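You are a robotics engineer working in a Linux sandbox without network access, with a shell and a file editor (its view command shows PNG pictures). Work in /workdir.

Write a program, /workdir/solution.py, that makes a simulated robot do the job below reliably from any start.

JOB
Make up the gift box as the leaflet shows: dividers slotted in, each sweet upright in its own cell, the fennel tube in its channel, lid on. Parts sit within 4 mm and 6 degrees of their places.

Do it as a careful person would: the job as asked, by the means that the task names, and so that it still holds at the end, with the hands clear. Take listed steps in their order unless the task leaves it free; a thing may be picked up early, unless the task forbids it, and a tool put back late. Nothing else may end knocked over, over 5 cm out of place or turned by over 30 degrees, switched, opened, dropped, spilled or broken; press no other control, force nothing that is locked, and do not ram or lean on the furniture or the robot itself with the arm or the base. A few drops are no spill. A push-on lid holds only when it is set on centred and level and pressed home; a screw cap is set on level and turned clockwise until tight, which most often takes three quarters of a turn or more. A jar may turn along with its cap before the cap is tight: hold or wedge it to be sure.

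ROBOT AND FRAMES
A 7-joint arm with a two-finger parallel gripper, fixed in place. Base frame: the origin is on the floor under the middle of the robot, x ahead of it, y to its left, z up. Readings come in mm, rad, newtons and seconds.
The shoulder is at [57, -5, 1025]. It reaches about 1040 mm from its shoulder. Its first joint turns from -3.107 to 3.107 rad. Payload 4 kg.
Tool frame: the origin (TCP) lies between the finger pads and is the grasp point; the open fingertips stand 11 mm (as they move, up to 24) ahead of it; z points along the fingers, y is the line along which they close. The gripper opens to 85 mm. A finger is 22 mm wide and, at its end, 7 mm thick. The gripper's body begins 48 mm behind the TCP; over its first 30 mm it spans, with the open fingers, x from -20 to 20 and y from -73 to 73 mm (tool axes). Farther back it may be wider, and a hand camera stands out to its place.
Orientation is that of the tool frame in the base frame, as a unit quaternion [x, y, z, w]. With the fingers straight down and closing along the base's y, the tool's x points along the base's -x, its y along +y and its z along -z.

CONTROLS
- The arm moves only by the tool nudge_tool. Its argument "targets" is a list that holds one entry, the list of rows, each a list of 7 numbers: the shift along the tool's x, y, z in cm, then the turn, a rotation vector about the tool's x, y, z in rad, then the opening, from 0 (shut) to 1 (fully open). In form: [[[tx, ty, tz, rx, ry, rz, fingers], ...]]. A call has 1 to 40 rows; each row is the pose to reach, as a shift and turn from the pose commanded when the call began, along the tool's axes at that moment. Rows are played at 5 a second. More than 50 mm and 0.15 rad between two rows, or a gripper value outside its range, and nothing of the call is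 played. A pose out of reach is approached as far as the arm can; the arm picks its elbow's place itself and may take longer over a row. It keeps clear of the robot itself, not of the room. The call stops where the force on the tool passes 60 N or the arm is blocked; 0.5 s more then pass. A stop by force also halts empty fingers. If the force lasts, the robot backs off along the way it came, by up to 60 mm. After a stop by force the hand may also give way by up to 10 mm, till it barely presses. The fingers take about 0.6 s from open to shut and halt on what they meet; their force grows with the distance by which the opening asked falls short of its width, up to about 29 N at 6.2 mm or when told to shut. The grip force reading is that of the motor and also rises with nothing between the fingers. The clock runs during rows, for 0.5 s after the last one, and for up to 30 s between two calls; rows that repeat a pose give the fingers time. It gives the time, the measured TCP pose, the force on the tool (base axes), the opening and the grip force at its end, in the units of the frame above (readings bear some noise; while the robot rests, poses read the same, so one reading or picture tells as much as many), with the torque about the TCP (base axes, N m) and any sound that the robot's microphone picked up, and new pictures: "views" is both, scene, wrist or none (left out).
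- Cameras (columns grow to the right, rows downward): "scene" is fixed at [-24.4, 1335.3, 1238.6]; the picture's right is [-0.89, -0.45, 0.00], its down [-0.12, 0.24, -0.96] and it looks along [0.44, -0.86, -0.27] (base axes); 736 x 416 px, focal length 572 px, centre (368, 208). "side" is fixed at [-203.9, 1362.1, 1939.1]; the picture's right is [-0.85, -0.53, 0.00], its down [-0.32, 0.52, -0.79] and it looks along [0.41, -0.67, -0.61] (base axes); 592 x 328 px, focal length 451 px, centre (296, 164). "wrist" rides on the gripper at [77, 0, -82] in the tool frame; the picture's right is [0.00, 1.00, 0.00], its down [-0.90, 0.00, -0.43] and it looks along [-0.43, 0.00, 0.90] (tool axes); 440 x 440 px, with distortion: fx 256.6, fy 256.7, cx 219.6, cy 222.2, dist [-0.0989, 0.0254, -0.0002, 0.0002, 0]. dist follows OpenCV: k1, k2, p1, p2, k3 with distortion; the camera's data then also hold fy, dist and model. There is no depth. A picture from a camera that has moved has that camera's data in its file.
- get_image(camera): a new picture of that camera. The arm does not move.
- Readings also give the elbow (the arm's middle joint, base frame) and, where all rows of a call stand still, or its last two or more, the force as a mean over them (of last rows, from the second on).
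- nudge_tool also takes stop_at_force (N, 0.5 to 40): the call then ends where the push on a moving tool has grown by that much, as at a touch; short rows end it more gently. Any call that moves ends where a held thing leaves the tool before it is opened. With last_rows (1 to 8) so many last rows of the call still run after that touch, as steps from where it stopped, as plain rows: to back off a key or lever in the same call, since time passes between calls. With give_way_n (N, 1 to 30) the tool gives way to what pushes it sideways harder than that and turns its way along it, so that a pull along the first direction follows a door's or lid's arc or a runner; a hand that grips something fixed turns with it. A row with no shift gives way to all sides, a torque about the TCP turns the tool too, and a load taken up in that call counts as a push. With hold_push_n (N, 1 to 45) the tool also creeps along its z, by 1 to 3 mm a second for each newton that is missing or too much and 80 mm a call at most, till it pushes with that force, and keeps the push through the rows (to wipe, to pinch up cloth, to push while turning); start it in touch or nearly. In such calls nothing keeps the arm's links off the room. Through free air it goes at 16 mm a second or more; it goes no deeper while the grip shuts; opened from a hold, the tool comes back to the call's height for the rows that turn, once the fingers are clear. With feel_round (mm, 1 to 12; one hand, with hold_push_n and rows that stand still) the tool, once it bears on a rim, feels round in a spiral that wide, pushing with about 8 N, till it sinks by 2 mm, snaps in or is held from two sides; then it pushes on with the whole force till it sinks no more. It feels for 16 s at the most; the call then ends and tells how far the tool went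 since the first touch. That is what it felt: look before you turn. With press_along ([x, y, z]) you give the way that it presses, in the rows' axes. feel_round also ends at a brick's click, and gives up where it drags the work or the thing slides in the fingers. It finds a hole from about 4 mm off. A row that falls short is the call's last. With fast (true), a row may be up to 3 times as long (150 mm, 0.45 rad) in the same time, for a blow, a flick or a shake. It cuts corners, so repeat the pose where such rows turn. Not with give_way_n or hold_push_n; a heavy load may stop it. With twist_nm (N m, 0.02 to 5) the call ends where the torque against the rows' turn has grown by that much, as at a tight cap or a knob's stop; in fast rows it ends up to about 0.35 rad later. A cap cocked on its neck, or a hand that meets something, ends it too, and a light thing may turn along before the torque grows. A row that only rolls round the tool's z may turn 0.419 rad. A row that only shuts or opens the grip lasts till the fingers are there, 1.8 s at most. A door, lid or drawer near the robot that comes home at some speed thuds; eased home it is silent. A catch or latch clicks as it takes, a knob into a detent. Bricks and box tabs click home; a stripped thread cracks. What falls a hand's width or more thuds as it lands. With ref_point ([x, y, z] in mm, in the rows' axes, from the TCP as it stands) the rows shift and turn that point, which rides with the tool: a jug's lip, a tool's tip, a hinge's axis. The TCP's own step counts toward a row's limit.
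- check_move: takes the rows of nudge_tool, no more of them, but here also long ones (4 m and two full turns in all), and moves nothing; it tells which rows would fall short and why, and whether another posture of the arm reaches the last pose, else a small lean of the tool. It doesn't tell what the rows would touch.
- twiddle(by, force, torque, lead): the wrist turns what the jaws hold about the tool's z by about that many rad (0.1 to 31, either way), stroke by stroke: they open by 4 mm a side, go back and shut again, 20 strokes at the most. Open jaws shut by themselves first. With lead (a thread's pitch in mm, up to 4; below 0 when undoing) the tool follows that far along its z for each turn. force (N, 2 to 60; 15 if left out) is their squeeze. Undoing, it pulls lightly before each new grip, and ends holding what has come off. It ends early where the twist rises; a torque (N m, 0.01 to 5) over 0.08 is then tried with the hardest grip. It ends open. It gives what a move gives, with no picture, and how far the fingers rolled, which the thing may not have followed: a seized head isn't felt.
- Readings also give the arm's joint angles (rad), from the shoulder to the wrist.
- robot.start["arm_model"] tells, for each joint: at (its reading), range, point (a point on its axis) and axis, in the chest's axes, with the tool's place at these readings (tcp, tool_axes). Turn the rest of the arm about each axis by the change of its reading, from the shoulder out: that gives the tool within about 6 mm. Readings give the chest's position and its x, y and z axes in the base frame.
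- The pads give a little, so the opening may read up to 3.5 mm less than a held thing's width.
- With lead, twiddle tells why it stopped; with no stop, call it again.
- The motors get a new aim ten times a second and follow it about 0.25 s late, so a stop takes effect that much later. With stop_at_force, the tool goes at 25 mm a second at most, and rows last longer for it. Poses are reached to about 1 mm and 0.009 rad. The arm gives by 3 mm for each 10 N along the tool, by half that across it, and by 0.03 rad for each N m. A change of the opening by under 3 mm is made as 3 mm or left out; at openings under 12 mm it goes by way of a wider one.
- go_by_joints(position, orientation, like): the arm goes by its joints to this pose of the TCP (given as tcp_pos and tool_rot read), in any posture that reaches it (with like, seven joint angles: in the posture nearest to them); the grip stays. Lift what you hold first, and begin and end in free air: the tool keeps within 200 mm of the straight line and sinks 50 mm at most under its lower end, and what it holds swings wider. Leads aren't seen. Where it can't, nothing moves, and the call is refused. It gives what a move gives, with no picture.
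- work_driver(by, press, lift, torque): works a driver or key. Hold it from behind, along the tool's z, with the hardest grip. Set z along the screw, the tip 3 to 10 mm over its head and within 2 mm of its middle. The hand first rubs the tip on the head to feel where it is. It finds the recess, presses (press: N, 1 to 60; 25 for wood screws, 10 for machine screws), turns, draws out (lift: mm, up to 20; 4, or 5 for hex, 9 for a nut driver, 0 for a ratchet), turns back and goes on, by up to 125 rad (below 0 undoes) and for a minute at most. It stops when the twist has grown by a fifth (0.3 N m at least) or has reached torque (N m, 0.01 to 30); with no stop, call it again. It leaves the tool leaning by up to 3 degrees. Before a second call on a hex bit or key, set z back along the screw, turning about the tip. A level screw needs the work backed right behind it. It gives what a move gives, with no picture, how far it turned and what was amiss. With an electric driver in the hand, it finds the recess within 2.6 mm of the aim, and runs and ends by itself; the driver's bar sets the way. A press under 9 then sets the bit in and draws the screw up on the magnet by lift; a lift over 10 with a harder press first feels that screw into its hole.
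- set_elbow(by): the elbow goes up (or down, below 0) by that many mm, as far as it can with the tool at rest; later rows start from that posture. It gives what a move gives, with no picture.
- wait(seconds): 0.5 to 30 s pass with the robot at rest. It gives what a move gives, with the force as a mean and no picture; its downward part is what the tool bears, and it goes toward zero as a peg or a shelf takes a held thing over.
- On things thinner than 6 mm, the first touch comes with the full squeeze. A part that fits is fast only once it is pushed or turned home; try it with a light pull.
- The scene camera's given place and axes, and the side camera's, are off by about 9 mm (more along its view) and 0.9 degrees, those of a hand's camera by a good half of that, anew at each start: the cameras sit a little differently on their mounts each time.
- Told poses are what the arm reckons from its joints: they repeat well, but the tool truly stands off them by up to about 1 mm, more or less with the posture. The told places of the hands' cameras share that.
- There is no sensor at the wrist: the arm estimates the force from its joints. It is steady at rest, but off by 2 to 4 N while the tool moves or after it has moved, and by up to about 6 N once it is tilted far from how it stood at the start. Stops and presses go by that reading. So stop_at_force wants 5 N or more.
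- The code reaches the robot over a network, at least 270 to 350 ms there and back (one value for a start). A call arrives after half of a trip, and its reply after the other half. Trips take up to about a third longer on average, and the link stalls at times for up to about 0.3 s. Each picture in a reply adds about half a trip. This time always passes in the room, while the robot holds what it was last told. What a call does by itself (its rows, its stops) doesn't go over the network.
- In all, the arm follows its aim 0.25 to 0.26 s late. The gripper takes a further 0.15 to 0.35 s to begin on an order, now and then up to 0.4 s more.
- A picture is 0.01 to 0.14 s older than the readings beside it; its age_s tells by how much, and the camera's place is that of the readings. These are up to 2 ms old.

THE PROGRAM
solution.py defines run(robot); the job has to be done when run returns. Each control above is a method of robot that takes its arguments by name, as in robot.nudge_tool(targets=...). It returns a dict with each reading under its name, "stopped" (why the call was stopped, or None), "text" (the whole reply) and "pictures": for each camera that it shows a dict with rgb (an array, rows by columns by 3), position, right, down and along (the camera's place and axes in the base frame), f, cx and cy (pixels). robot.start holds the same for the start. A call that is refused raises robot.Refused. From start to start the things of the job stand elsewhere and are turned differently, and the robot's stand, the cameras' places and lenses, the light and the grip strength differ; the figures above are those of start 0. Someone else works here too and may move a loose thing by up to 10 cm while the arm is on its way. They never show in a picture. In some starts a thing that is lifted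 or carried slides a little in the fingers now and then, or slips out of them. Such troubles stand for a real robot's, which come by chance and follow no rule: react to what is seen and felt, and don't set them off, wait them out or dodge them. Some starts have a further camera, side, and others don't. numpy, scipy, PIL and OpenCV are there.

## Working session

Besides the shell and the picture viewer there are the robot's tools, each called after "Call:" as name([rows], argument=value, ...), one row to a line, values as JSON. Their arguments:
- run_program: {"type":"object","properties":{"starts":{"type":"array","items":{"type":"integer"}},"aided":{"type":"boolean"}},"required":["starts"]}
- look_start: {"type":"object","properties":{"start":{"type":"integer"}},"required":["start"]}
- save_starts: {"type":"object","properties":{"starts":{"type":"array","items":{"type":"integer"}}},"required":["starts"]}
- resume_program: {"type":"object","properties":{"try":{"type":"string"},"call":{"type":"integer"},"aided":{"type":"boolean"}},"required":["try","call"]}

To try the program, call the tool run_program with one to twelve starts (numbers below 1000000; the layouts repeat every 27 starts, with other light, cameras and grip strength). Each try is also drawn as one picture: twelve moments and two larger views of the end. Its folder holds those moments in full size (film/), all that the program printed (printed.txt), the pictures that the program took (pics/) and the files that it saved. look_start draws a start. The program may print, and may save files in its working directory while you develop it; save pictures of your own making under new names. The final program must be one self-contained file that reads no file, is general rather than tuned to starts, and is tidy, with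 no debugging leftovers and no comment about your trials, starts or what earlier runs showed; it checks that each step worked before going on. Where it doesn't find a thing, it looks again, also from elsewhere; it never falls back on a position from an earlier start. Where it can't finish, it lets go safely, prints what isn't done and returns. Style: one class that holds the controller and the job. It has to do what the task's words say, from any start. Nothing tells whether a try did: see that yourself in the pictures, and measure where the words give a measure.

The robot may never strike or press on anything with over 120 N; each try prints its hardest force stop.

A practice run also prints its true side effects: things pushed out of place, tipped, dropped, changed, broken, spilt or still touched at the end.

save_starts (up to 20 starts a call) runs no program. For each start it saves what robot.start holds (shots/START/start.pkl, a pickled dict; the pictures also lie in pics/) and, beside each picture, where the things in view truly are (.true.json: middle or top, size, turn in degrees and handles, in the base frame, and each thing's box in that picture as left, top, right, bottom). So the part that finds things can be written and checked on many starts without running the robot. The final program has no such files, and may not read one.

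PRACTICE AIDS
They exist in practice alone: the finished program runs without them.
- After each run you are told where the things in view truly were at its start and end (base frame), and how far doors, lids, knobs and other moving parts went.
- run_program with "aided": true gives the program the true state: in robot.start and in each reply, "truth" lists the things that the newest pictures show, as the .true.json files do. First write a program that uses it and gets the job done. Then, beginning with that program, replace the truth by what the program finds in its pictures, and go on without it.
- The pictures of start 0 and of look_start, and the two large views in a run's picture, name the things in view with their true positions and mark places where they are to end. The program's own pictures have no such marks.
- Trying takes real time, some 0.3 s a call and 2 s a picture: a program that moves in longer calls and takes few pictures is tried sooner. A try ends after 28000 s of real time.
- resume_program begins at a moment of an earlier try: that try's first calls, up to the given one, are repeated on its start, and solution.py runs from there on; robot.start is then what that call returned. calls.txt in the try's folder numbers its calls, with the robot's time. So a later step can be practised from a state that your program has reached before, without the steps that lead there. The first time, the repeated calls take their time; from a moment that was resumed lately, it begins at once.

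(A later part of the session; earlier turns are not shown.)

```bash
cd /workdir; python3 -c "
import json,pickle
for s in range(30):
    d=pickle.load(open(f'shots/{s}/start.pkl','rb'))
    T={}
    print('==',s,d['tcp_pos'],d['tool_rot'],d['chest position'],list(d['pictures']), d['pictures']['scene']['position'], d['pictures']['scene']['rgb'].shape,d['pictures']['wrist']['rgb'].shape,d['pictures']['wrist']['f'])
    t=json.load(open(f'shots/{s}/pics/000_scene.true.json'))['things']
    for x in t:
        if 'gift' in x['name'] or 'tube' in x['name'] or 'div' in x['name']: print('   ',x['name'],x['centre'],x['size'],x['yaw'],x['foot_top_z'])
    print('   ',[(x['name'][:6],x['centre'][:2],x['yaw']) for x in t if not ('gift' in x['name'] or 'tube' in x['name'] or 'div' in x['name'])])
"; python3 -c "
import cv2,scipy,numpy,PIL;print(cv2.__version__,scipy.__version__,numpy.__version__,PIL.__version__)"; python3 -c "import matplotlib"; which gcc cc
```

```text
== 0 [347.0, -246.7, 1076.0] [0.0, 1.0, 0.0, 0.0] [0.0, 0.2, 1025.0] ['scene', 'wrist', 'side'] [ -24.4 1335.3 1238.6] (416, 736, 3) (440, 440, 3) 256.6
    open gift box [680.0, 167.0, 777.0] [190.0, 166.0, 35.0] -128.0 [760.0, 795.0]
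    long divider [605.0, 422.0, 778.0] [182.0, 3.0, 20.0] 0.0 [768.0, 788.0]
    long divider [605.0, 397.0, 778.0] [182.0, 3.0, 20.0] 0.0 [768.0, 788.0]
    short divider [605.0, 372.0, 778.0] [136.0, 3.0, 20.0] 0.0 [768.0, 788.0]
    short divider [605.0, 347.0, 778.0] [136.0, 3.0, 20.0] 0.0 [768.0, 788.0]
    short divider [605.0, 322.0, 778.0] [136.0, 3.0, 20.0] 0.0 [768.0, 788.0]
    gift box lid [649.0, 563.0, 786.0] [199.0, 175.0, 37.0] 175.0 [768.0, 805.0]
    [('orange', [541.0, -57.0], -80.0), ('orange', [552.0, -120.0], -80.0), ('orange', [565.0, -203.0], 177.0), ('pistac', [592.0, -47.0], -80.0), ('pistac', [603.0, -110.0], -80.0), ('pistac', [615.0, -173.0], -80.0), ('brown ', [643.0, -38.0], -80.0), ('brown ', [654.0, -101.0], -80.0), ('brown ', [666.0, -164.0], -80.0)]
== 1 [480.3, -107.9, 1018.5] [0.0, 1.0, 0.0, 0.001] [-0.1, 0.0, 1024.8] ['scene', 'wrist', 'side'] [ 101.3  938.3 1137.2] (416, 736, 3) (440, 440, 3) 256.6
    open gift box [656.0, 86.0, 777.0] [190.0, 166.0, 35.0] 83.0 [760.0, 795.0]
    long divider [641.0, 357.0, 778.0] [182.0, 3.0, 20.0] -11.0 [768.0, 788.0]
    long divider [636.0, 332.0, 778.0] [182.0, 3.0, 20.0] -11.0 [768.0, 788.0]
    short divider [631.0, 308.0, 778.0] [136.0, 3.0, 20.0] -11.0 [768.0, 788.0]
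    short divider [626.0, 283.0, 778.0] [136.0, 3.0, 20.0] -11.0 [768.0, 788.0]
    short divider [621.0, 259.0, 778.0] [136.0, 3.0, 20.0] -11.0 [768.0, 788.0]
    gift box lid [640.0, 524.0, 785.0] [199.0, 175.0, 37.0] -9.0 [760.0, 811.0]
    [('orange', [543.0, -126.0], -80.0), ('orange', [553.0, -189.0], -80.0), ('orange', [564.0, -252.0], -80.0), ('pistac', [594.0, -117.0], -80.0), ('pistac', [604.0, -180.0], -80.0), ('pistac', [615.0, -243.0], -80.0), ('brown ', [645.0, -108.0], -80.0), ('brown ', [656.0, -172.0], -80.0), ('brown ', [666.0, -235.0], -80.0)]
== 2 [269.9, 372.7, 1024.1] [0.0, 1.0, 0.0, 0.0] [0.0, 0.2, 1024.7] ['scene', 'wrist', 'side'] [ -20.1  992.2 1196.4] (416, 736, 3) (440, 440, 3) 256.6
    open gift box [560.0, 182.0, 777.0] [190.0, 166.0, 35.0] 56.0 [760.0, 795.0]
    long divider [520.0, 470.0, 778.0] [182.0, 3.0, 20.0] 0.0 [768.0, 788.0]
    long divider [520.0, 445.0, 778.0] [182.0, 3.0, 20.0] 0.0 [768.0, 788.0]
    short divider [520.0, 420.0, 778.0] [136.0, 3.0, 20.0] 0.0 [768.0, 788.0]
    short divider [520.0, 395.0, 778.0] [136.0, 3.0, 20.0] 0.0 [768.0, 788.0]
    short divider [520.0, 370.0, 778.0] [136.0, 3.0, 20.0] 0.0 [768.0, 788.0]
    gift box lid [543.0, 603.0, 786.0] [199.0, 175.0, 37.0] 175.0 [768.0, 805.0]
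    [('orange', [460.0, -16.0], -93.0), ('orange', [456.0, -80.0], -93.0), ('orange', [441.0, -157.0], 80.0), ('pistac', [512.0, -19.0], -93.0), ('pistac', [508.0, -83.0], -93.0), ('pistac', [505.0, -147.0], -93.0), ('brown ', [564.0, -22.0], -93.0), ('brown ', [560.0, -86.0], -93.0), ('brown ', [556.0, -149.0], -93.0)]
== 3 [380.4, 175.7, 1057.0] [0.0, 1.0, 0.0, 0.0] [-0.0, -0.1, 1024.7] ['scene', 'wrist', 'side'] [ 307.6 -584.6 1292.5] (416, 736, 3) (440, 440, 3) 256.6
    open gift box [707.0, 164.0, 777.0] [190.0, 166.0, 35.0] 84.0 [760.0, 795.0]
    long divider [663.0, 422.0, 778.0] [182.0, 3.0, 20.0] 0.0 [768.0, 788.0]
    long divider [663.0, 397.0, 778.0] [182.0, 3.0, 20.0] 0.0 [768.0, 788.0]
    short divider [663.0, 372.0, 778.0] [136.0, 3.0, 20.0] 0.0 [768.0, 788.0]
    short divider [663.0, 347.0, 778.0] [136.0, 3.0, 20.0] 0.0 [768.0, 788.0]
    short divider [663.0, 322.0, 778.0] [136.0, 3.0, 20.0] 0.0 [768.0, 788.0]
    gift box lid [709.0, 563.0, 786.0] [199.0, 175.0, 37.0] -76.0 [760.0, 813.0]
    [('orange', [600.0, -55.0], -94.0), ('orange', [596.0, -119.0], -94.0), ('orange', [592.0, -183.0], -94.0), ('pistac', [652.0, -59.0], -94.0), ('pistac', [648.0, -122.0], -94.0), ('pistac', [643.0, -186.0], -94.0), ('brown ', [704.0, -62.0], -94.0), ('brown ', [700.0, -126.0], -94.0), ('brown ', [695.0, -190.0], -94.0)]
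== 4 [451.5, -84.3, 1087.8] [0.0, 1.0, 0.0, 0.0] [0.3, 0.0, 1024.8] ['scene', 'wrist', 'side'] [ 119.8 -489.5 1227.4] (416, 736, 3) (440, 440, 3) 256.6
    open gift box [627.0, 202.0, 777.0] [190.0, 166.0, 35.0] -6.0 [760.0, 795.0]
    long divider [568.0, 466.0, 778.0] [182.0, 3.0, 20.0] 3.0 [768.0, 788.0]
    long divider [569.0, 441.0, 778.0] [182.0, 3.0, 20.0] 3.0 [768.0, 788.0]
    short divider [570.0, 416.0, 778.0] [136.0, 3.0, 20.0] 3.0 [768.0, 788.0]
    short divider [571.0, 391.0, 778.0] [136.0, 3.0, 20.0] 3.0 [768.0, 788.0]
    short divider [573.0, 366.0, 778.0] [136.0, 3.0, 20.0] 3.0 [768.0, 788.0]
    gift box lid [599.0, 598.0, 786.0] [199.0, 175.0, 37.0] 16.0 [768.0, 805.0]
    [('orange', [507.0, 5.0], -91.0), ('orange', [506.0, -59.0], -91.0), ('orange', [493.0, -139.0], -5.0), ('pistac', [559.0, 3.0], -91.0), ('pistac', [558.0, -61.0], -91.0), ('pistac', [556.0, -125.0], -91.0), ('brown ', [611.0, 2.0], -91.0), ('brown ', [610.0, -62.0], -91.0), ('brown ', [608.0, -126.0], -91.0)]
== 5 [338.3, -329.1, 1098.4] [0.0, 1.0, -0.001, 0.001] [-0.0, -0.1, 1024.9] ['scene', 'wrist', 'side'] [ 176.3 1030.2 1228.2] (416, 736, 3) (440, 440, 3) 256.6
    open gift box [585.0, 91.0, 777.0] [190.0, 166.0, 35.0] -66.0 [760.0, 795.0]
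    long divider [575.0, 362.0, 778.0] [182.0, 3.0, 20.0] 1.0 [768.0, 788.0]
    long divider [575.0, 337.0, 778.0] [182.0, 3.0, 20.0] 1.0 [768.0, 788.0]
    short divider [575.0, 312.0, 778.0] [136.0, 3.0, 20.0] 1.0 [768.0, 788.0]
    short divider [576.0, 287.0, 778.0] [136.0, 3.0, 20.0] 1.0 [768.0, 788.0]
    short divider [576.0, 262.0, 778.0] [136.0, 3.0, 20.0] 1.0 [768.0, 788.0]
    gift box lid [532.0, 541.0, 785.0] [199.0, 175.0, 37.0] 93.0 [760.0, 810.0]
    [('orange', [492.0, -105.0], 166.0), ('orange', [501.0, -185.0], -93.0), ('orange', [498.0, -249.0], -93.0), ('pistac', [556.0, -124.0], -93.0), ('pistac', [553.0, -188.0], -93.0), ('pistac', [550.0, -252.0], -93.0), ('brown ', [608.0, -127.0], -93.0), ('brown ', [605.0, -191.0], -93.0), ('brown ', [605.0, -240.0], 179.0)]
== 6 [478.4, -258.0, 1001.2] [0.0, 1.0, 0.0, 0.0] [-0.3, -0.1, 1024.9] ['scene', 'wrist', 'side'] [  20.6  860.4 1247.7] (416, 736, 3) (440, 440, 3) 256.6
    open gift box [602.0, 78.0, 777.0] [190.0, 166.0, 35.0] 5.0 [760.0, 795.0]
    long divider [614.0, 358.0, 778.0] [182.0, 3.0, 20.0] 2.0 [768.0, 788.0]
    long divider [615.0, 333.0, 778.0] [182.0, 3.0, 20.0] 2.0 [768.0, 788.0]
    short divider [616.0, 308.0, 778.0] [136.0, 3.0, 20.0] 2.0 [768.0, 788.0]
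    short divider [617.0, 283.0, 778.0] [136.0, 3.0, 20.0] 2.0 [768.0, 788.0]
    short divider [618.0, 258.0, 778.0] [136.0, 3.0, 20.0] 2.0 [768.0, 788.0]
    gift box lid [608.0, 481.0, 786.0] [199.0, 175.0, 37.0] -88.0 [768.0, 805.0]
    [('orange', [502.0, -92.0], -96.0), ('orange', [495.0, -156.0], -96.0), ('orange', [488.0, -219.0], -96.0), ('pistac', [553.0, -98.0], -96.0), ('pistac', [547.0, -161.0], -96.0), ('pistac', [540.0, -225.0], -96.0), ('brown ', [605.0, -103.0], -96.0), ('brown ', [598.0, -167.0], -96.0), ('brown ', [591.0, -230.0], -96.0)]
== 7 [482.9, 334.4, 1002.5] [0.0, 1.0, 0.001, 0.0] [0.1, 0.0, 1025.0] ['scene', 'wrist', 'side'] [ 567.6 -628.9 1312.5] (416, 736, 3) (440, 440, 3) 256.6
    open gift box [715.0, 145.0, 777.0] [190.0, 166.0, 35.0] 124.0 [760.0, 795.0]
    long divider [670.0, 420.0, 778.0] [182.0, 3.0, 20.0] 0.0 [768.0, 788.0]
    long divider [670.0, 395.0, 778.0] [182.0, 3.0, 20.0] 0.0 [768.0, 788.0]
    short divider [670.0, 370.0, 778.0] [136.0, 3.0, 20.0] 0.0 [768.0, 788.0]
    short divider [670.0, 345.0, 778.0] [136.0, 3.0, 20.0] 0.0 [768.0, 788.0]
    short divider [670.0, 320.0, 778.0] [136.0, 3.0, 20.0] 0.0 [768.0, 788.0]
    gift box lid [681.0, 572.0, 786.0] [199.0, 175.0, 37.0] -31.0 [768.0, 805.0]
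    [('orange', [601.0, -68.0], -88.0), ('orange', [604.0, -131.0], -88.0), ('orange', [606.0, -195.0], -88.0), ('pistac', [653.0, -65.0], -88.0), ('pistac', [655.0, -129.0], -88.0), ('pistac', [658.0, -193.0], -88.0), ('brown ', [705.0, -63.0], -88.0), ('brown ', [707.0, -127.0], -88.0), ('brown ', [710.0, -191.0], -88.0)]
== 8 [451.9, 88.1, 1096.3] [0.001, 1.0, 0.001, 0.001] [0.2, 0.1, 1024.7] ['scene', 'wrist', 'side'] [ -49.  -790.4 1338.2] (416, 736, 3) (440, 440, 3) 256.6
    open gift box [727.0, 141.0, 777.0] [190.0, 166.0, 35.0] 115.0 [760.0, 795.0]
    long divider [657.0, 420.0, 778.0] [182.0, 3.0, 20.0] 1.0 [768.0, 788.0]
    long divider [657.0, 395.0, 778.0] [182.0, 3.0, 20.0] 1.0 [768.0, 788.0]
    short divider [657.0, 370.0, 778.0] [136.0, 3.0, 20.0] 1.0 [768.0, 788.0]
    short divider [658.0, 345.0, 778.0] [136.0, 3.0, 20.0] 1.0 [768.0, 788.0]
    short divider [658.0, 320.0, 778.0] [136.0, 3.0, 20.0] 1.0 [768.0, 788.0]
    gift box lid [674.0, 603.0, 786.0] [199.0, 175.0, 37.0] 22.0 [760.0, 811.0]
    [('orange', [594.0, -58.0], -91.0), ('orange', [592.0, -122.0], -91.0), ('orange', [591.0, -186.0], -91.0), ('pistac', [646.0, -59.0], -91.0), ('pistac', [644.0, -123.0], -91.0), ('pistac', [643.0, -187.0], -91.0), ('brown ', [698.0, -60.0], -91.0), ('brown ', [696.0, -124.0], -91.0), ('brown ', [695.0, -188.0], -91.0)]
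== 9 [448.2, 103.0, 1110.4] [0.0, 1.0, 0.0, 0.0] [0.1, -0.0, 1024.9] ['scene', 'wrist', 'side'] [ -88.3  792.3 1153.7] (416, 736, 3) (440, 440, 3) 256.6
    open gift box [719.0, 74.0, 777.0] [190.0, 166.0, 35.0] 113.0 [760.0, 795.0]
    long divider [666.0, 374.0, 778.0] [182.0, 3.0, 20.0] -5.0 [768.0, 788.0]
    long divider [664.0, 349.0, 778.0] [182.0, 3.0, 20.0] -5.0 [768.0, 788.0]
    short divider [662.0, 324.0, 778.0] [136.0, 3.0, 20.0] -5.0 [768.0, 788.0]
    short divider [660.0, 299.0, 778.0] [136.0, 3.0, 20.0] -5.0 [768.0, 788.0]
    short divider [658.0, 274.0, 778.0] [136.0, 3.0, 20.0] -5.0 [768.0, 788.0]
    gift box lid [663.0, 541.0, 786.0] [199.0, 175.0, 37.0] -97.0 [768.0, 805.0]
    [('orange', [607.0, -113.0], -95.0), ('orange', [601.0, -177.0], -95.0), ('orange', [595.0, -240.0], -95.0), ('pistac', [659.0, -118.0], -95.0), ('pistac', [653.0, -182.0], -95.0), ('pistac', [647.0, -245.0], -95.0), ('brown ', [711.0, -123.0], -95.0), ('brown ', [705.0, -186.0], -95.0), ('brown ', [699.0, -250.0], -95.0)]
== 10 [332.0, -356.3, 1000.2] [0.0, 1.0, 0.0, 0.0] [-0.1, -0.1, 1024.6] ['scene', 'wrist', 'side'] [ 248.2 1027.7 1256. ] (416, 736, 3) (440, 440, 3) 256.6
    open gift box [545.0, 98.0, 777.0] [190.0, 166.0, 35.0] 68.0 [760.0, 795.0]
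    long divider [520.0, 370.0, 778.0] [182.0, 3.0, 20.0] 0.0 [768.0, 788.0]
    long divider [520.0, 345.0, 778.0] [182.0, 3.0, 20.0] 0.0 [768.0, 788.0]
    short divider [520.0, 320.0, 778.0] [136.0, 3.0, 20.0] 0.0 [768.0, 788.0]
    short divider [520.0, 295.0, 778.0] [136.0, 3.0, 20.0] 0.0 [768.0, 788.0]
    short divider [520.0, 270.0, 778.0] [136.0, 3.0, 20.0] 0.0 [768.0, 788.0]
    gift box lid [545.0, 536.0, 786.0] [199.0, 175.0, 37.0] 16.0 [760.0, 812.0]
    [('orange', [446.0, -134.0], -85.0), ('orange', [452.0, -198.0], -85.0), ('orange', [457.0, -261.0], -85.0), ('pistac', [498.0, -129.0], -85.0), ('pistac', [504.0, -193.0], -85.0), ('pistac', [509.0, -257.0], -85.0), ('brown ', [550.0, -125.0], -85.0), ('brown ', [555.0, -189.0], -85.0), ('brown ', [561.0, -252.0], -85.0)]
== 11 [481.9, 178.2, 1021.6] [0.0, 1.0, 0.0, 0.0] [-0.0, -0.0, 1024.9] ['scene', 'wrist', 'side'] [  64.7 -788.8 1439.9] (416, 736, 3) (440, 440, 3) 256.6
    open gift box [545.0, 227.0, 777.0] [190.0, 166.0, 35.0] -39.0 [760.0, 795.0]
    long divider [570.0, 516.0, 778.0] [182.0, 3.0, 20.0] 6.0 [768.0, 788.0]
    long divider [572.0, 491.0, 778.0] [182.0, 3.0, 20.0] 6.0 [768.0, 788.0]
    short divider [575.0, 466.0, 778.0] [136.0, 3.0, 20.0] 6.0 [768.0, 788.0]
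    short divider [578.0, 441.0, 778.0] [136.0, 3.0, 20.0] 6.0 [768.0, 788.0]
    short divider [580.0, 416.0, 778.0] [136.0, 3.0, 20.0] 6.0 [768.0, 788.0]
    gift box lid [542.0, 717.0, 785.0] [199.0, 175.0, 37.0] 5.0 [760.0, 810.0]
    [('orange', [459.0, 42.0], -96.0), ('orange', [453.0, -22.0], -96.0), ('orange', [447.0, -85.0], -96.0), ('pistac', [511.0, 37.0], -96.0), ('pistac', [505.0, -27.0], -96.0), ('pistac', [499.0, -90.0], -96.0), ('brown ', [563.0, 32.0], -96.0), ('brown ', [557.0, -32.0], -96.0), ('brown ', [551.0, -95.0], -96.0)]
== 12 [377.1, 262.3, 1107.5] [0.001, 1.0, 0.0, -0.001] [-0.0, 0.0, 1024.8] ['scene', 'wrist', 'side'] [ 462.2 -745.6 1087.6] (416, 736, 3) (440, 440, 3) 256.6
    open gift box [676.0, 106.0, 777.0] [190.0, 166.0, 35.0] -85.0 [760.0, 795.0]
    long divider [693.0, 359.0, 778.0] [182.0, 3.0, 20.0] -4.0 [768.0, 788.0]
    long divider [691.0, 334.0, 778.0] [182.0, 3.0, 20.0] -4.0 [768.0, 788.0]
    short divider [690.0, 309.0, 778.0] [136.0, 3.0, 20.0] -4.0 [768.0, 788.0]
    short divider [688.0, 284.0, 778.0] [136.0, 3.0, 20.0] -4.0 [768.0, 788.0]
    short divider [686.0, 259.0, 778.0] [136.0, 3.0, 20.0] -4.0 [768.0, 788.0]
    gift box lid [708.0, 491.0, 786.0] [199.0, 175.0, 37.0] 4.0 [768.0, 805.0]
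    [('orange', [594.0, -98.0], -88.0), ('orange', [596.0, -162.0], -88.0), ('orange', [598.0, -226.0], -88.0), ('pistac', [646.0, -96.0], -88.0), ('pistac', [648.0, -160.0], -88.0), ('pistac', [650.0, -224.0], -88.0), ('brown ', [698.0, -95.0], -88.0), ('brown ', [700.0, -159.0], -88.0), ('brown ', [702.0, -223.0], -88.0)]
== 13 [397.0, 225.2, 1103.4] [0.0, 1.0, 0.0, 0.0] [-0.1, 0.0, 1024.8] ['scene', 'wrist', 'side'] [  27.  1099.7 1198.7] (416, 736, 3) (440, 440, 3) 256.6
    open gift box [589.0, 186.0, 777.0] [190.0, 166.0, 35.0] 121.0 [760.0, 795.0]
    long divider [560.0, 458.0, 778.0] [182.0, 3.0, 20.0] 7.0 [768.0, 788.0]
    long divider [563.0, 433.0, 778.0] [182.0, 3.0, 20.0] 7.0 [768.0, 788.0]
    short divider [566.0, 408.0, 778.0] [136.0, 3.0, 20.0] 7.0 [768.0, 788.0]
    short divider [569.0, 383.0, 778.0] [136.0, 3.0, 20.0] 7.0 [768.0, 788.0]
    short divider [571.0, 358.0, 778.0] [136.0, 3.0, 20.0] 7.0 [768.0, 788.0]
    gift box lid [552.0, 640.0, 786.0] [199.0, 175.0, 37.0] 107.0 [768.0, 805.0]
    [('orange', [447.0, -8.0], -88.0), ('orange', [449.0, -72.0], -88.0), ('orange', [451.0, -136.0], -88.0), ('pistac', [499.0, -6.0], -88.0), ('pistac', [501.0, -70.0], -88.0), ('pistac', [503.0, -134.0], -88.0), ('brown ', [551.0, -5.0], -88.0), ('brown ', [553.0, -69.0], -88.0), ('brown ', [555.0, -133.0], -88.0)]
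== 14 [386.6, -232.3, 1110.3] [0.0, 1.0, 0.0, -0.001] [0.2, -0.0, 1024.8] ['scene', 'wrist', 'side'] [  39.8  999.8 1116.7] (416, 736, 3) (440, 440, 3) 256.6
    open gift box [592.0, 106.0, 777.0] [190.0, 166.0, 35.0] 104.0 [760.0, 795.0]
    long divider [524.0, 353.0, 778.0] [182.0, 3.0, 20.0] -1.0 [768.0, 788.0]
    long divider [523.0, 328.0, 778.0] [182.0, 3.0, 20.0] -1.0 [768.0, 788.0]
    short divider [523.0, 303.0, 778.0] [136.0, 3.0, 20.0] -1.0 [768.0, 788.0]
< truncated lines 132-144 >
...), ('orange', [506.0, -153.0], -88.0), ('orange', [508.0, -217.0], -88.0), ('pistac', [556.0, -88.0], -88.0), ('pistac', [558.0, -152.0], -88.0), ('pistac', [560.0, -216.0], -88.0), ('brown ', [608.0, -86.0], -88.0), ('brown ', [610.0, -150.0], -88.0), ('brown ', [612.0, -214.0], -88.0)]
== 16 [386.0, -224.6, 1111.4] [0.001, 1.0, -0.001, 0.002] [0.2, 0.0, 1024.8] ['scene', 'wrist', 'side'] [-152.5  765.7 1132.4] (416, 736, 3) (440, 440, 3) 256.6
    open gift box [618.0, 135.0, 777.0] [190.0, 166.0, 35.0] 3.0 [760.0, 795.0]
    long divider [600.0, 363.0, 778.0] [182.0, 3.0, 20.0] 0.0 [768.0, 788.0]
    long divider [600.0, 338.0, 778.0] [182.0, 3.0, 20.0] 0.0 [768.0, 788.0]
    short divider [600.0, 313.0, 778.0] [136.0, 3.0, 20.0] 0.0 [768.0, 788.0]
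    short divider [600.0, 288.0, 778.0] [136.0, 3.0, 20.0] 0.0 [768.0, 788.0]
    short divider [600.0, 263.0, 778.0] [136.0, 3.0, 20.0] 0.0 [768.0, 788.0]
    gift box lid [599.0, 486.0, 786.0] [199.0, 175.0, 37.0] -90.0 [768.0, 805.0]
    [('orange', [499.0, -96.0], -90.0), ('orange', [499.0, -160.0], -90.0), ('orange', [499.0, -224.0], -90.0), ('pistac', [551.0, -96.0], -90.0), ('pistac', [551.0, -160.0], -90.0), ('pistac', [551.0, -224.0], -90.0), ('brown ', [603.0, -97.0], -90.0), ('brown ', [603.0, -161.0], -90.0), ('brown ', [603.0, -225.0], -90.0)]
== 17 [346.4, 301.6, 1068.4] [0.001, 1.0, 0.0, 0.001] [-0.0, 0.1, 1024.8] ['scene', 'wrist', 'side'] [ 154.2 -557.2 1127.1] (416, 736, 3) (440, 440, 3) 256.6
    open gift box [633.0, 166.0, 777.0] [190.0, 166.0, 35.0] 111.0 [760.0, 795.0]
    long divider [568.0, 424.0, 778.0] [182.0, 3.0, 20.0] -1.0 [768.0, 788.0]
    long divider [568.0, 399.0, 778.0] [182.0, 3.0, 20.0] -1.0 [768.0, 788.0]
    short divider [567.0, 374.0, 778.0] [136.0, 3.0, 20.0] -1.0 [768.0, 788.0]
    short divider [567.0, 349.0, 778.0] [136.0, 3.0, 20.0] -1.0 [768.0, 788.0]
    short divider [566.0, 324.0, 778.0] [136.0, 3.0, 20.0] -1.0 [768.0, 788.0]
    gift box lid [598.0, 561.0, 786.0] [199.0, 175.0, 37.0] -170.0 [768.0, 805.0]
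    [('orange', [499.0, -41.0], -83.0), ('orange', [507.0, -105.0], -83.0), ('orange', [515.0, -168.0], -83.0), ('pistac', [550.0, -35.0], -83.0), ('pistac', [558.0, -98.0], -83.0), ('pistac', [566.0, -162.0], -83.0), ('brown ', [602.0, -28.0], -83.0), ('brown ', [610.0, -92.0], -83.0), ('brown ', [618.0, -155.0], -83.0)]
== 18 [534.3, -97.9, 1002.8] [0.0, 1.0, 0.0, 0.0] [0.0, -0.2, 1024.7] ['scene', 'wrist', 'side'] [ 193.1 1091.9 1321.5] (416, 736, 3) (440, 440, 3) 256.6
    open gift box [632.0, 176.0, 777.0] [190.0, 166.0, 35.0] -13.0 [760.0, 795.0]
    long divider [629.0, 464.0, 778.0] [182.0, 3.0, 20.0] -1.0 [768.0, 788.0]
    long divider [628.0, 439.0, 778.0] [182.0, 3.0, 20.0] -1.0 [768.0, 788.0]
    short divider [628.0, 414.0, 778.0] [136.0, 3.0, 20.0] -1.0 [768.0, 788.0]
    short divider [628.0, 389.0, 778.0] [136.0, 3.0, 20.0] -1.0 [768.0, 788.0]
    short divider [628.0, 364.0, 778.0] [136.0, 3.0, 20.0] -1.0 [768.0, 788.0]
    gift box lid [687.0, 654.0, 785.0] [199.0, 175.0, 37.0] 95.0 [760.0, 809.0]
    [('orange', [550.0, -10.0], -90.0), ('orange', [549.0, -74.0], -90.0), ('orange', [549.0, -138.0], -90.0), ('pistac', [602.0, -11.0], -90.0), ('pistac', [601.0, -75.0], -90.0), ('pistac', [601.0, -139.0], -90.0), ('brown ', [654.0, -11.0], -90.0), ('brown ', [653.0, -75.0], -90.0), ('brown ', [653.0, -139.0], -90.0)]
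== 19 [415.1, -198.1, 1084.6] [0.0, 1.0, 0.0, 0.0] [-0.1, -0.0, 1024.7] ['scene', 'wrist', 'side'] [ 223.2 -674.8 1158.1] (416, 736, 3) (440, 440, 3) 256.6
    open gift box [630.0, 67.0, 777.0] [190.0, 166.0, 35.0] 100.0 [760.0, 795.0]
    long divider [570.0, 320.0, 778.0] [182.0, 3.0, 20.0] 0.0 [768.0, 788.0]
    long divider [570.0, 295.0, 778.0] [182.0, 3.0, 20.0] 0.0 [768.0, 788.0]
    short divider [570.0, 270.0, 778.0] [136.0, 3.0, 20.0] 0.0 [768.0, 788.0]
    short divider [570.0, 245.0, 778.0] [136.0, 3.0, 20.0] 0.0 [768.0, 788.0]
    short divider [570.0, 220.0, 778.0] [136.0, 3.0, 20.0] 0.0 [768.0, 788.0]
    gift box lid [608.0, 448.0, 786.0] [199.0, 175.0, 37.0] -13.0 [768.0, 805.0]
    [('orange', [496.0, -132.0], -82.0), ('orange', [505.0, -195.0], -82.0), ('orange', [514.0, -259.0], -82.0), ('pistac', [548.0, -125.0], -82.0), ('pistac', [557.0, -188.0], -82.0), ('pistac', [566.0, -252.0], -82.0), ('brown ', [599.0, -118.0], -82.0), ('brown ', [608.0, -181.0], -82.0), ('brown ', [617.0, -244.0], -82.0)]
== 20 [286.9, -344.8, 1082.1] [-0.001, 1.0, 0.0, 0.0] [0.0, 0.1, 1024.5] ['scene', 'wrist', 'side'] [  101.8 -1073.2  1338.4] (416, 736, 3) (440, 440, 3) 256.6
    open gift box [587.0, 50.0, 777.0] [190.0, 166.0, 35.0] 17.0 [760.0, 795.0]
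    long divider [565.0, 319.0, 778.0] [182.0, 3.0, 20.0] -1.0 [768.0, 788.0]
    long divider [564.0, 294.0, 778.0] [182.0, 3.0, 20.0] -1.0 [768.0, 788.0]
    short divider [564.0, 270.0, 778.0] [136.0, 3.0, 20.0] -1.0 [768.0, 788.0]
    short divider [563.0, 245.0, 778.0] [136.0, 3.0, 20.0] -1.0 [768.0, 788.0]
    short divider [563.0, 220.0, 778.0] [136.0, 3.0, 20.0] -1.0 [768.0, 788.0]
    gift box lid [585.0, 462.0, 786.0] [199.0, 175.0, 37.0] 82.0 [768.0, 805.0]
    [('orange', [511.0, -146.0], -95.0), ('orange', [505.0, -210.0], -95.0), ('orange', [500.0, -273.0], -95.0), ('pistac', [563.0, -150.0], -95.0), ('pistac', [557.0, -214.0], -95.0), ('pistac', [552.0, -278.0], -95.0), ('brown ', [614.0, -155.0], -95.0), ('brown ', [609.0, -218.0], -95.0), ('brown ', [603.0, -282.0], -95.0)]
== 21 [513.8, -183.7, 1044.6] [0.0, 1.0, 0.0, 0.001] [0.0, -0.1, 1024.9] ['scene', 'wrist', 'side'] [ 355.9 -723.6 1172.3] (416, 736, 3) (440, 440, 3) 256.6
    open gift box [595.0, 83.0, 777.0] [190.0, 166.0, 35.0] -42.0 [760.0, 795.0]
    long divider [629.0, 355.0, 778.0] [182.0, 3.0, 20.0] 3.0 [768.0, 788.0]
    long divider [630.0, 330.0, 778.0] [182.0, 3.0, 20.0] 3.0 [768.0, 788.0]
    short divider [631.0, 305.0, 778.0] [136.0, 3.0, 20.0] 3.0 [768.0, 788.0]
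    short divider [632.0, 280.0, 778.0] [136.0, 3.0, 20.0] 3.0 [768.0, 788.0]
    short divider [634.0, 255.0, 778.0] [136.0, 3.0, 20.0] 3.0 [768.0, 788.0]
    gift box lid [623.0, 478.0, 786.0] [199.0, 175.0, 37.0] -87.0 [768.0, 805.0]
    [('orange', [507.0, -122.0], -93.0), ('orange', [503.0, -186.0], -93.0), ('orange', [499.0, -250.0], -93.0), ('pistac', [558.0, -125.0], -93.0), ('pistac', [555.0, -189.0], -93.0), ('pistac', [551.0, -253.0], -93.0), ('brown ', [610.0, -128.0], -93.0), ('brown ', [607.0, -192.0], -93.0), ('brown ', [603.0, -256.0], -93.0)]
== 22 [301.7, 313.1, 1008.6] [0.0, 1.0, 0.0, 0.0] [0.2, -0.1, 1024.7] ['scene', 'wrist', 'side'] [ 388.9 -606.4 1129.6] (416, 736, 3) (440, 440, 3) 256.6
    open gift box [721.0, 197.0, 777.0] [190.0, 166.0, 35.0] 157.0 [760.0, 795.0]
    long divider [663.0, 464.0, 778.0] [182.0, 3.0, 20.0] 0.0 [768.0, 788.0]
    long divider [663.0, 439.0, 778.0] [182.0, 3.0, 20.0] 0.0 [768.0, 788.0]
    short divider [663.0, 414.0, 778.0] [136.0, 3.0, 20.0] 0.0 [768.0, 788.0]
    short divider [662.0, 389.0, 778.0] [136.0, 3.0, 20.0] 0.0 [768.0, 788.0]
    short divider [662.0, 364.0, 778.0] [136.0, 3.0, 20.0] 0.0 [768.0, 788.0]
    gift box lid [696.0, 613.0, 786.0] [199.0, 175.0, 37.0] -79.0 [760.0, 811.0]
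    [('orange', [598.0, -3.0], -88.0), ('orange', [600.0, -67.0], -88.0), ('orange', [602.0, -131.0], -88.0), ('pistac', [650.0, -1.0], -88.0), ('pistac', [652.0, -65.0], -88.0), ('pistac', [654.0, -129.0], -88.0), ('brown ', [702.0, 1.0], -88.0), ('brown ', [704.0, -63.0], -88.0), ('brown ', [706.0, -127.0], -88.0)]
== 23 [360.8, 284.3, 1084.7] [0.0, 1.0, 0.0, 0.0] [0.1, -0.1, 1024.7] ['scene', 'wrist', 'side'] [ -64.9  991.7 1114.6] (416, 736, 3) (440, 440, 3) 256.6
    open gift box [689.0, 241.0, 777.0] [190.0, 166.0, 35.0] -111.0 [760.0, 795.0]
    long divider [606.0, 502.0, 778.0] [182.0, 3.0, 20.0] -2.0 [768.0, 788.0]
    long divider [605.0, 477.0, 778.0] [182.0, 3.0, 20.0] -2.0 [768.0, 788.0]
    short divider [605.0, 452.0, 778.0] [136.0, 3.0, 20.0] -2.0 [768.0, 788.0]
    short divider [604.0, 427.0, 778.0] [136.0, 3.0, 20.0] -2.0 [768.0, 788.0]
    short divider [603.0, 402.0, 778.0] [136.0, 3.0, 20.0] -2.0 [768.0, 788.0]
    gift box lid [613.0, 666.0, 786.0] [199.0, 175.0, 37.0] 103.0 [768.0, 805.0]
    [('orange', [550.0, 52.0], -92.0), ('orange', [549.0, -12.0], -92.0), ('orange', [546.0, -96.0], -102.0), ('pistac', [602.0, 50.0], -92.0), ('pistac', [601.0, -14.0], -92.0), ('pistac', [599.0, -78.0], -92.0), ('brown ', [654.0, 49.0], -92.0), ('brown ', [653.0, -15.0], -92.0), ('brown ', [651.0, -79.0], -92.0)]
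== 24 [494.1, -226.9, 1053.7] [-0.001, 1.0, -0.001, 0.0] [0.0, -0.1, 1024.7] ['scene', 'wrist', 'side'] [ 185.7 -638.9 1097.9] (416, 736, 3) (440, 440, 3) 256.6
    open gift box [697.0, 95.0, 777.0] [190.0, 166.0, 35.0] 141.0 [760.0, 795.0]
    long divider [682.0, 355.0, 778.0] [182.0, 3.0, 20.0] 0.0 [768.0, 788.0]
    long divider [682.0, 330.0, 778.0] [182.0, 3.0, 20.0] 0.0 [768.0, 788.0]
    short divider [682.0, 305.0, 778.0] [136.0, 3.0, 20.0] 0.0 [768.0, 788.0]
    short divider [682.0, 280.0, 778.0] [136.0, 3.0, 20.0] 0.0 [768.0, 788.0]
    short divider [682.0, 255.0, 778.0] [136.0, 3.0, 20.0] 0.0 [768.0, 788.0]
    gift box lid [681.0, 478.0, 786.0] [199.0, 175.0, 37.0] -90.0 [768.0, 805.0]
    [('orange', [602.0, -106.0], -90.0), ('orange', [602.0, -170.0], -90.0), ('orange', [602.0, -234.0], -90.0), ('pistac', [654.0, -106.0], -90.0), ('pistac', [654.0, -170.0], -90.0), ('pistac', [654.0, -234.0], -90.0), ('brown ', [706.0, -106.0], -90.0), ('brown ', [706.0, -170.0], -90.0), ('brown ', [706.0, -234.0], -90.0)]
== 25 [455.2, 67.0, 1109.2] [0.0, 1.0, -0.001, 0.002] [-0.0, 0.1, 1024.8] ['scene', 'wrist', 'side'] [ 323.1 1139.5 1257.2] (416, 736, 3) (440, 440, 3) 256.6
    open gift box [600.0, 192.0, 777.0] [190.0, 166.0, 35.0] -160.0 [760.0, 795.0]
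    long divider [570.0, 470.0, 778.0] [182.0, 3.0, 20.0] 0.0 [768.0, 788.0]
    long divider [570.0, 445.0, 778.0] [182.0, 3.0, 20.0] 0.0 [768.0, 788.0]
    short divider [570.0, 420.0, 778.0] [136.0, 3.0, 20.0] 0.0 [768.0, 788.0]
    short divider [570.0, 395.0, 778.0] [136.0, 3.0, 20.0] 0.0 [768.0, 788.0]
    short divider [570.0, 370.0, 778.0] [136.0, 3.0, 20.0] 0.0 [768.0, 788.0]
    gift box lid [584.0, 625.0, 786.0] [199.0, 175.0, 37.0] 77.0 [768.0, 805.0]
    [('orange', [491.0, -5.0], -87.0), ('orange', [494.0, -69.0], -87.0), ('orange', [498.0, -133.0], -87.0), ('pistac', [543.0, -3.0], -87.0), ('pistac', [546.0, -67.0], -87.0), ('pistac', [550.0, -130.0], -87.0), ('brown ', [595.0, 0.0], -87.0), ('brown ', [598.0, -64.0], -87.0), ('brown ', [601.0, -128.0], -87.0)]
== 26 [446.7, 108.9, 1050.0] [0.0, 1.0, 0.0, 0.0] [0.3, -0.1, 1024.8] ['scene', 'wrist', 'side'] [ 425.  -651.  1208.9] (416, 736, 3) (440, 440, 3) 256.6
    open gift box [646.0, 106.0, 777.0] [190.0, 166.0, 35.0] -14.0 [760.0, 795.0]
    long divider [631.0, 401.0, 778.0] [182.0, 3.0, 20.0] 2.0 [768.0, 788.0]
    long divider [632.0, 376.0, 778.0] [182.0, 3.0, 20.0] 2.0 [768.0, 788.0]
    short divider [632.0, 351.0, 778.0] [136.0, 3.0, 20.0] 2.0 [768.0, 788.0]
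    short divider [633.0, 326.0, 778.0] [136.0, 3.0, 20.0] 2.0 [768.0, 788.0]
    short divider [634.0, 301.0, 778.0] [136.0, 3.0, 20.0] 2.0 [768.0, 788.0]
    gift box lid [633.0, 549.0, 786.0] [199.0, 175.0, 37.0] -175.0 [768.0, 805.0]
    [('orange', [542.0, -71.0], -86.0), ('orange', [546.0, -135.0], -86.0), ('orange', [550.0, -198.0], -86.0), ('pistac', [594.0, -67.0], -86.0), ('pistac', [598.0, -131.0], -86.0), ('pistac', [602.0, -195.0], -86.0), ('brown ', [646.0, -64.0], -86.0), ('brown ', [650.0, -128.0], -86.0), ('brown ', [654.0, -192.0], -86.0)]
== 27 [358.3, 288.2, 1091.8] [0.0, 1.0, 0.0, 0.0] [0.1, -0.1, 1024.8] ['scene', 'wrist', 'side'] [ 280.8 -614.1 1150.5] (416, 736, 3) (440, 440, 3) 256.6
    open gift box [680.0, 167.0, 777.0] [190.0, 166.0, 35.0] -128.0 [760.0, 795.0]
    long divider [605.0, 422.0, 778.0] [182.0, 3.0, 20.0] 0.0 [768.0, 788.0]
    long divider [605.0, 397.0, 778.0] [182.0, 3.0, 20.0] 0.0 [768.0, 788.0]
    short divider [605.0, 372.0, 778.0] [136.0, 3.0, 20.0] 0.0 [768.0, 788.0]
    short divider [605.0, 347.0, 778.0] [136.0, 3.0, 20.0] 0.0 [768.0, 788.0]
    short divider [605.0, 322.0, 778.0] [136.0, 3.0, 20.0] 0.0 [768.0, 788.0]
    gift box lid [649.0, 563.0, 786.0] [199.0, 175.0, 37.0] 175.0 [768.0, 805.0]
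    [('orange', [541.0, -57.0], -80.0), ('orange', [552.0, -120.0], -80.0), ('orange', [565.0, -203.0], 177.0), ('pistac', [592.0, -47.0], -80.0), ('pistac', [603.0, -110.0], -80.0), ('pistac', [615.0, -173.0], -80.0), ('brown ', [643.0, -38.0], -80.0), ('brown ', [654.0, -101.0], -80.0), ('brown ', [666.0, -164.0], -80.0)]
== 28 [489.4, -95.0, 1082.6] [0.0, 1.0, 0.0, 0.0] [0.2, 0.1, 1024.8] ['scene', 'wrist', 'side'] [ 279.7 1026.9 1122.8] (416, 736, 3) (440, 440, 3) 256.6
    open gift box [656.0, 86.0, 777.0] [190.0, 166.0, 35.0] 83.0 [760.0, 795.0]
    long divider [641.0, 357.0, 778.0] [182.0, 3.0, 20.0] -11.0 [768.0, 788.0]
    long divider [636.0, 332.0, 778.0] [182.0, 3.0, 20.0] -11.0 [768.0, 788.0]
    short divider [631.0, 308.0, 778.0] [136.0, 3.0, 20.0] -11.0 [768.0, 788.0]
    short divider [626.0, 283.0, 778.0] [136.0, 3.0, 20.0] -11.0 [768.0, 788.0]
    short divider [621.0, 259.0, 778.0] [136.0, 3.0, 20.0] -11.0 [768.0, 788.0]
    gift box lid [640.0, 524.0, 785.0] [199.0, 175.0, 37.0] -9.0 [760.0, 811.0]
    [('orange', [543.0, -126.0], -80.0), ('orange', [553.0, -189.0], -80.0), ('orange', [564.0, -252.0], -80.0), ('pistac', [594.0, -117.0], -80.0), ('pistac', [604.0, -180.0], -80.0), ('pistac', [615.0, -243.0], -80.0), ('brown ', [645.0, -108.0], -80.0), ('brown ', [656.0, -172.0], -80.0), ('brown ', [666.0, -235.0], -80.0)]
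== 29 [443.6, -120.9, 1089.5] [0.0, 1.0, 0.0, 0.0] [0.1, -0.2, 1024.8] ['scene', 'wrist', 'side'] [ 224.4 -594.8 1173.2] (416, 736, 3) (440, 440, 3) 256.6
    open gift box [560.0, 182.0, 777.0] [190.0, 166.0, 35.0] 56.0 [760.0, 795.0]
    long divider [520.0, 470.0, 778.0] [182.0, 3.0, 20.0] 0.0 [768.0, 788.0]
    long divider [520.0, 445.0, 778.0] [182.0, 3.0, 20.0] 0.0 [768.0, 788.0]
    short divider [520.0, 420.0, 778.0] [136.0, 3.0, 20.0] 0.0 [768.0, 788.0]
    short divider [520.0, 395.0, 778.0] [136.0, 3.0, 20.0] 0.0 [768.0, 788.0]
    short divider [520.0, 370.0, 778.0] [136.0, 3.0, 20.0] 0.0 [768.0, 788.0]
    gift box lid [543.0, 603.0, 786.0] [199.0, 175.0, 37.0] 175.0 [768.0, 805.0]
    [('orange', [460.0, -16.0], -93.0), ('orange', [456.0, -80.0], -93.0), ('orange', [441.0, -157.0], 80.0), ('pistac', [512.0, -19.0], -93.0), ('pistac', [508.0, -83.0], -93.0), ('pistac', [505.0, -147.0], -93.0), ('brown ', [564.0, -22.0], -93.0), ('brown ', [560.0, -86.0], -93.0), ('brown ', [556.0, -149.0], -93.0)]
4.12.0 1.16.1 2.3.5 12.3.0Traceback (most recent call last):
  File "<string>", line 1, in <module>
    import matplotlib
ModuleNotFoundError: No module named 'matplotlib'
which: no gcc in (/usr/local/sbin:/usr/local/bin:/usr/sbin:/usr/bin:/sbin:/bin)
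which: no cc in (/usr/local/sbin:/usr/local/bin:/usr/sbin:/usr/bin:/sbin:/bin)
```

```bash
cd /workdir; mkdir -p v; python3 -c "
import pickle,cv2,numpy as np
ims=[]
for s in range(8):
    d=pickle.load(open(f'shots/{s}/start.pkl','rb'))
    ims.append(cv2.resize(d['pictures']['scene']['rgb'],(736,416)))
m=np.vstack([np.hstack(ims[i:i+2]) for i in range(0,8,2)])
cv2.imwrite('v/a.png',m[:,:,::-1])
d=pickle.load(open(f'shots/0/start.pkl','rb'))
im=d['pictures']['scene']['rgb'][110:360,150:450]
cv2.imwrite('v/b.png',cv2.resize(im,None,fx=5,fy=5,interpolation=cv2.INTER_CUBIC)[:,:,::-1])
"
```

```text
(no output)
```

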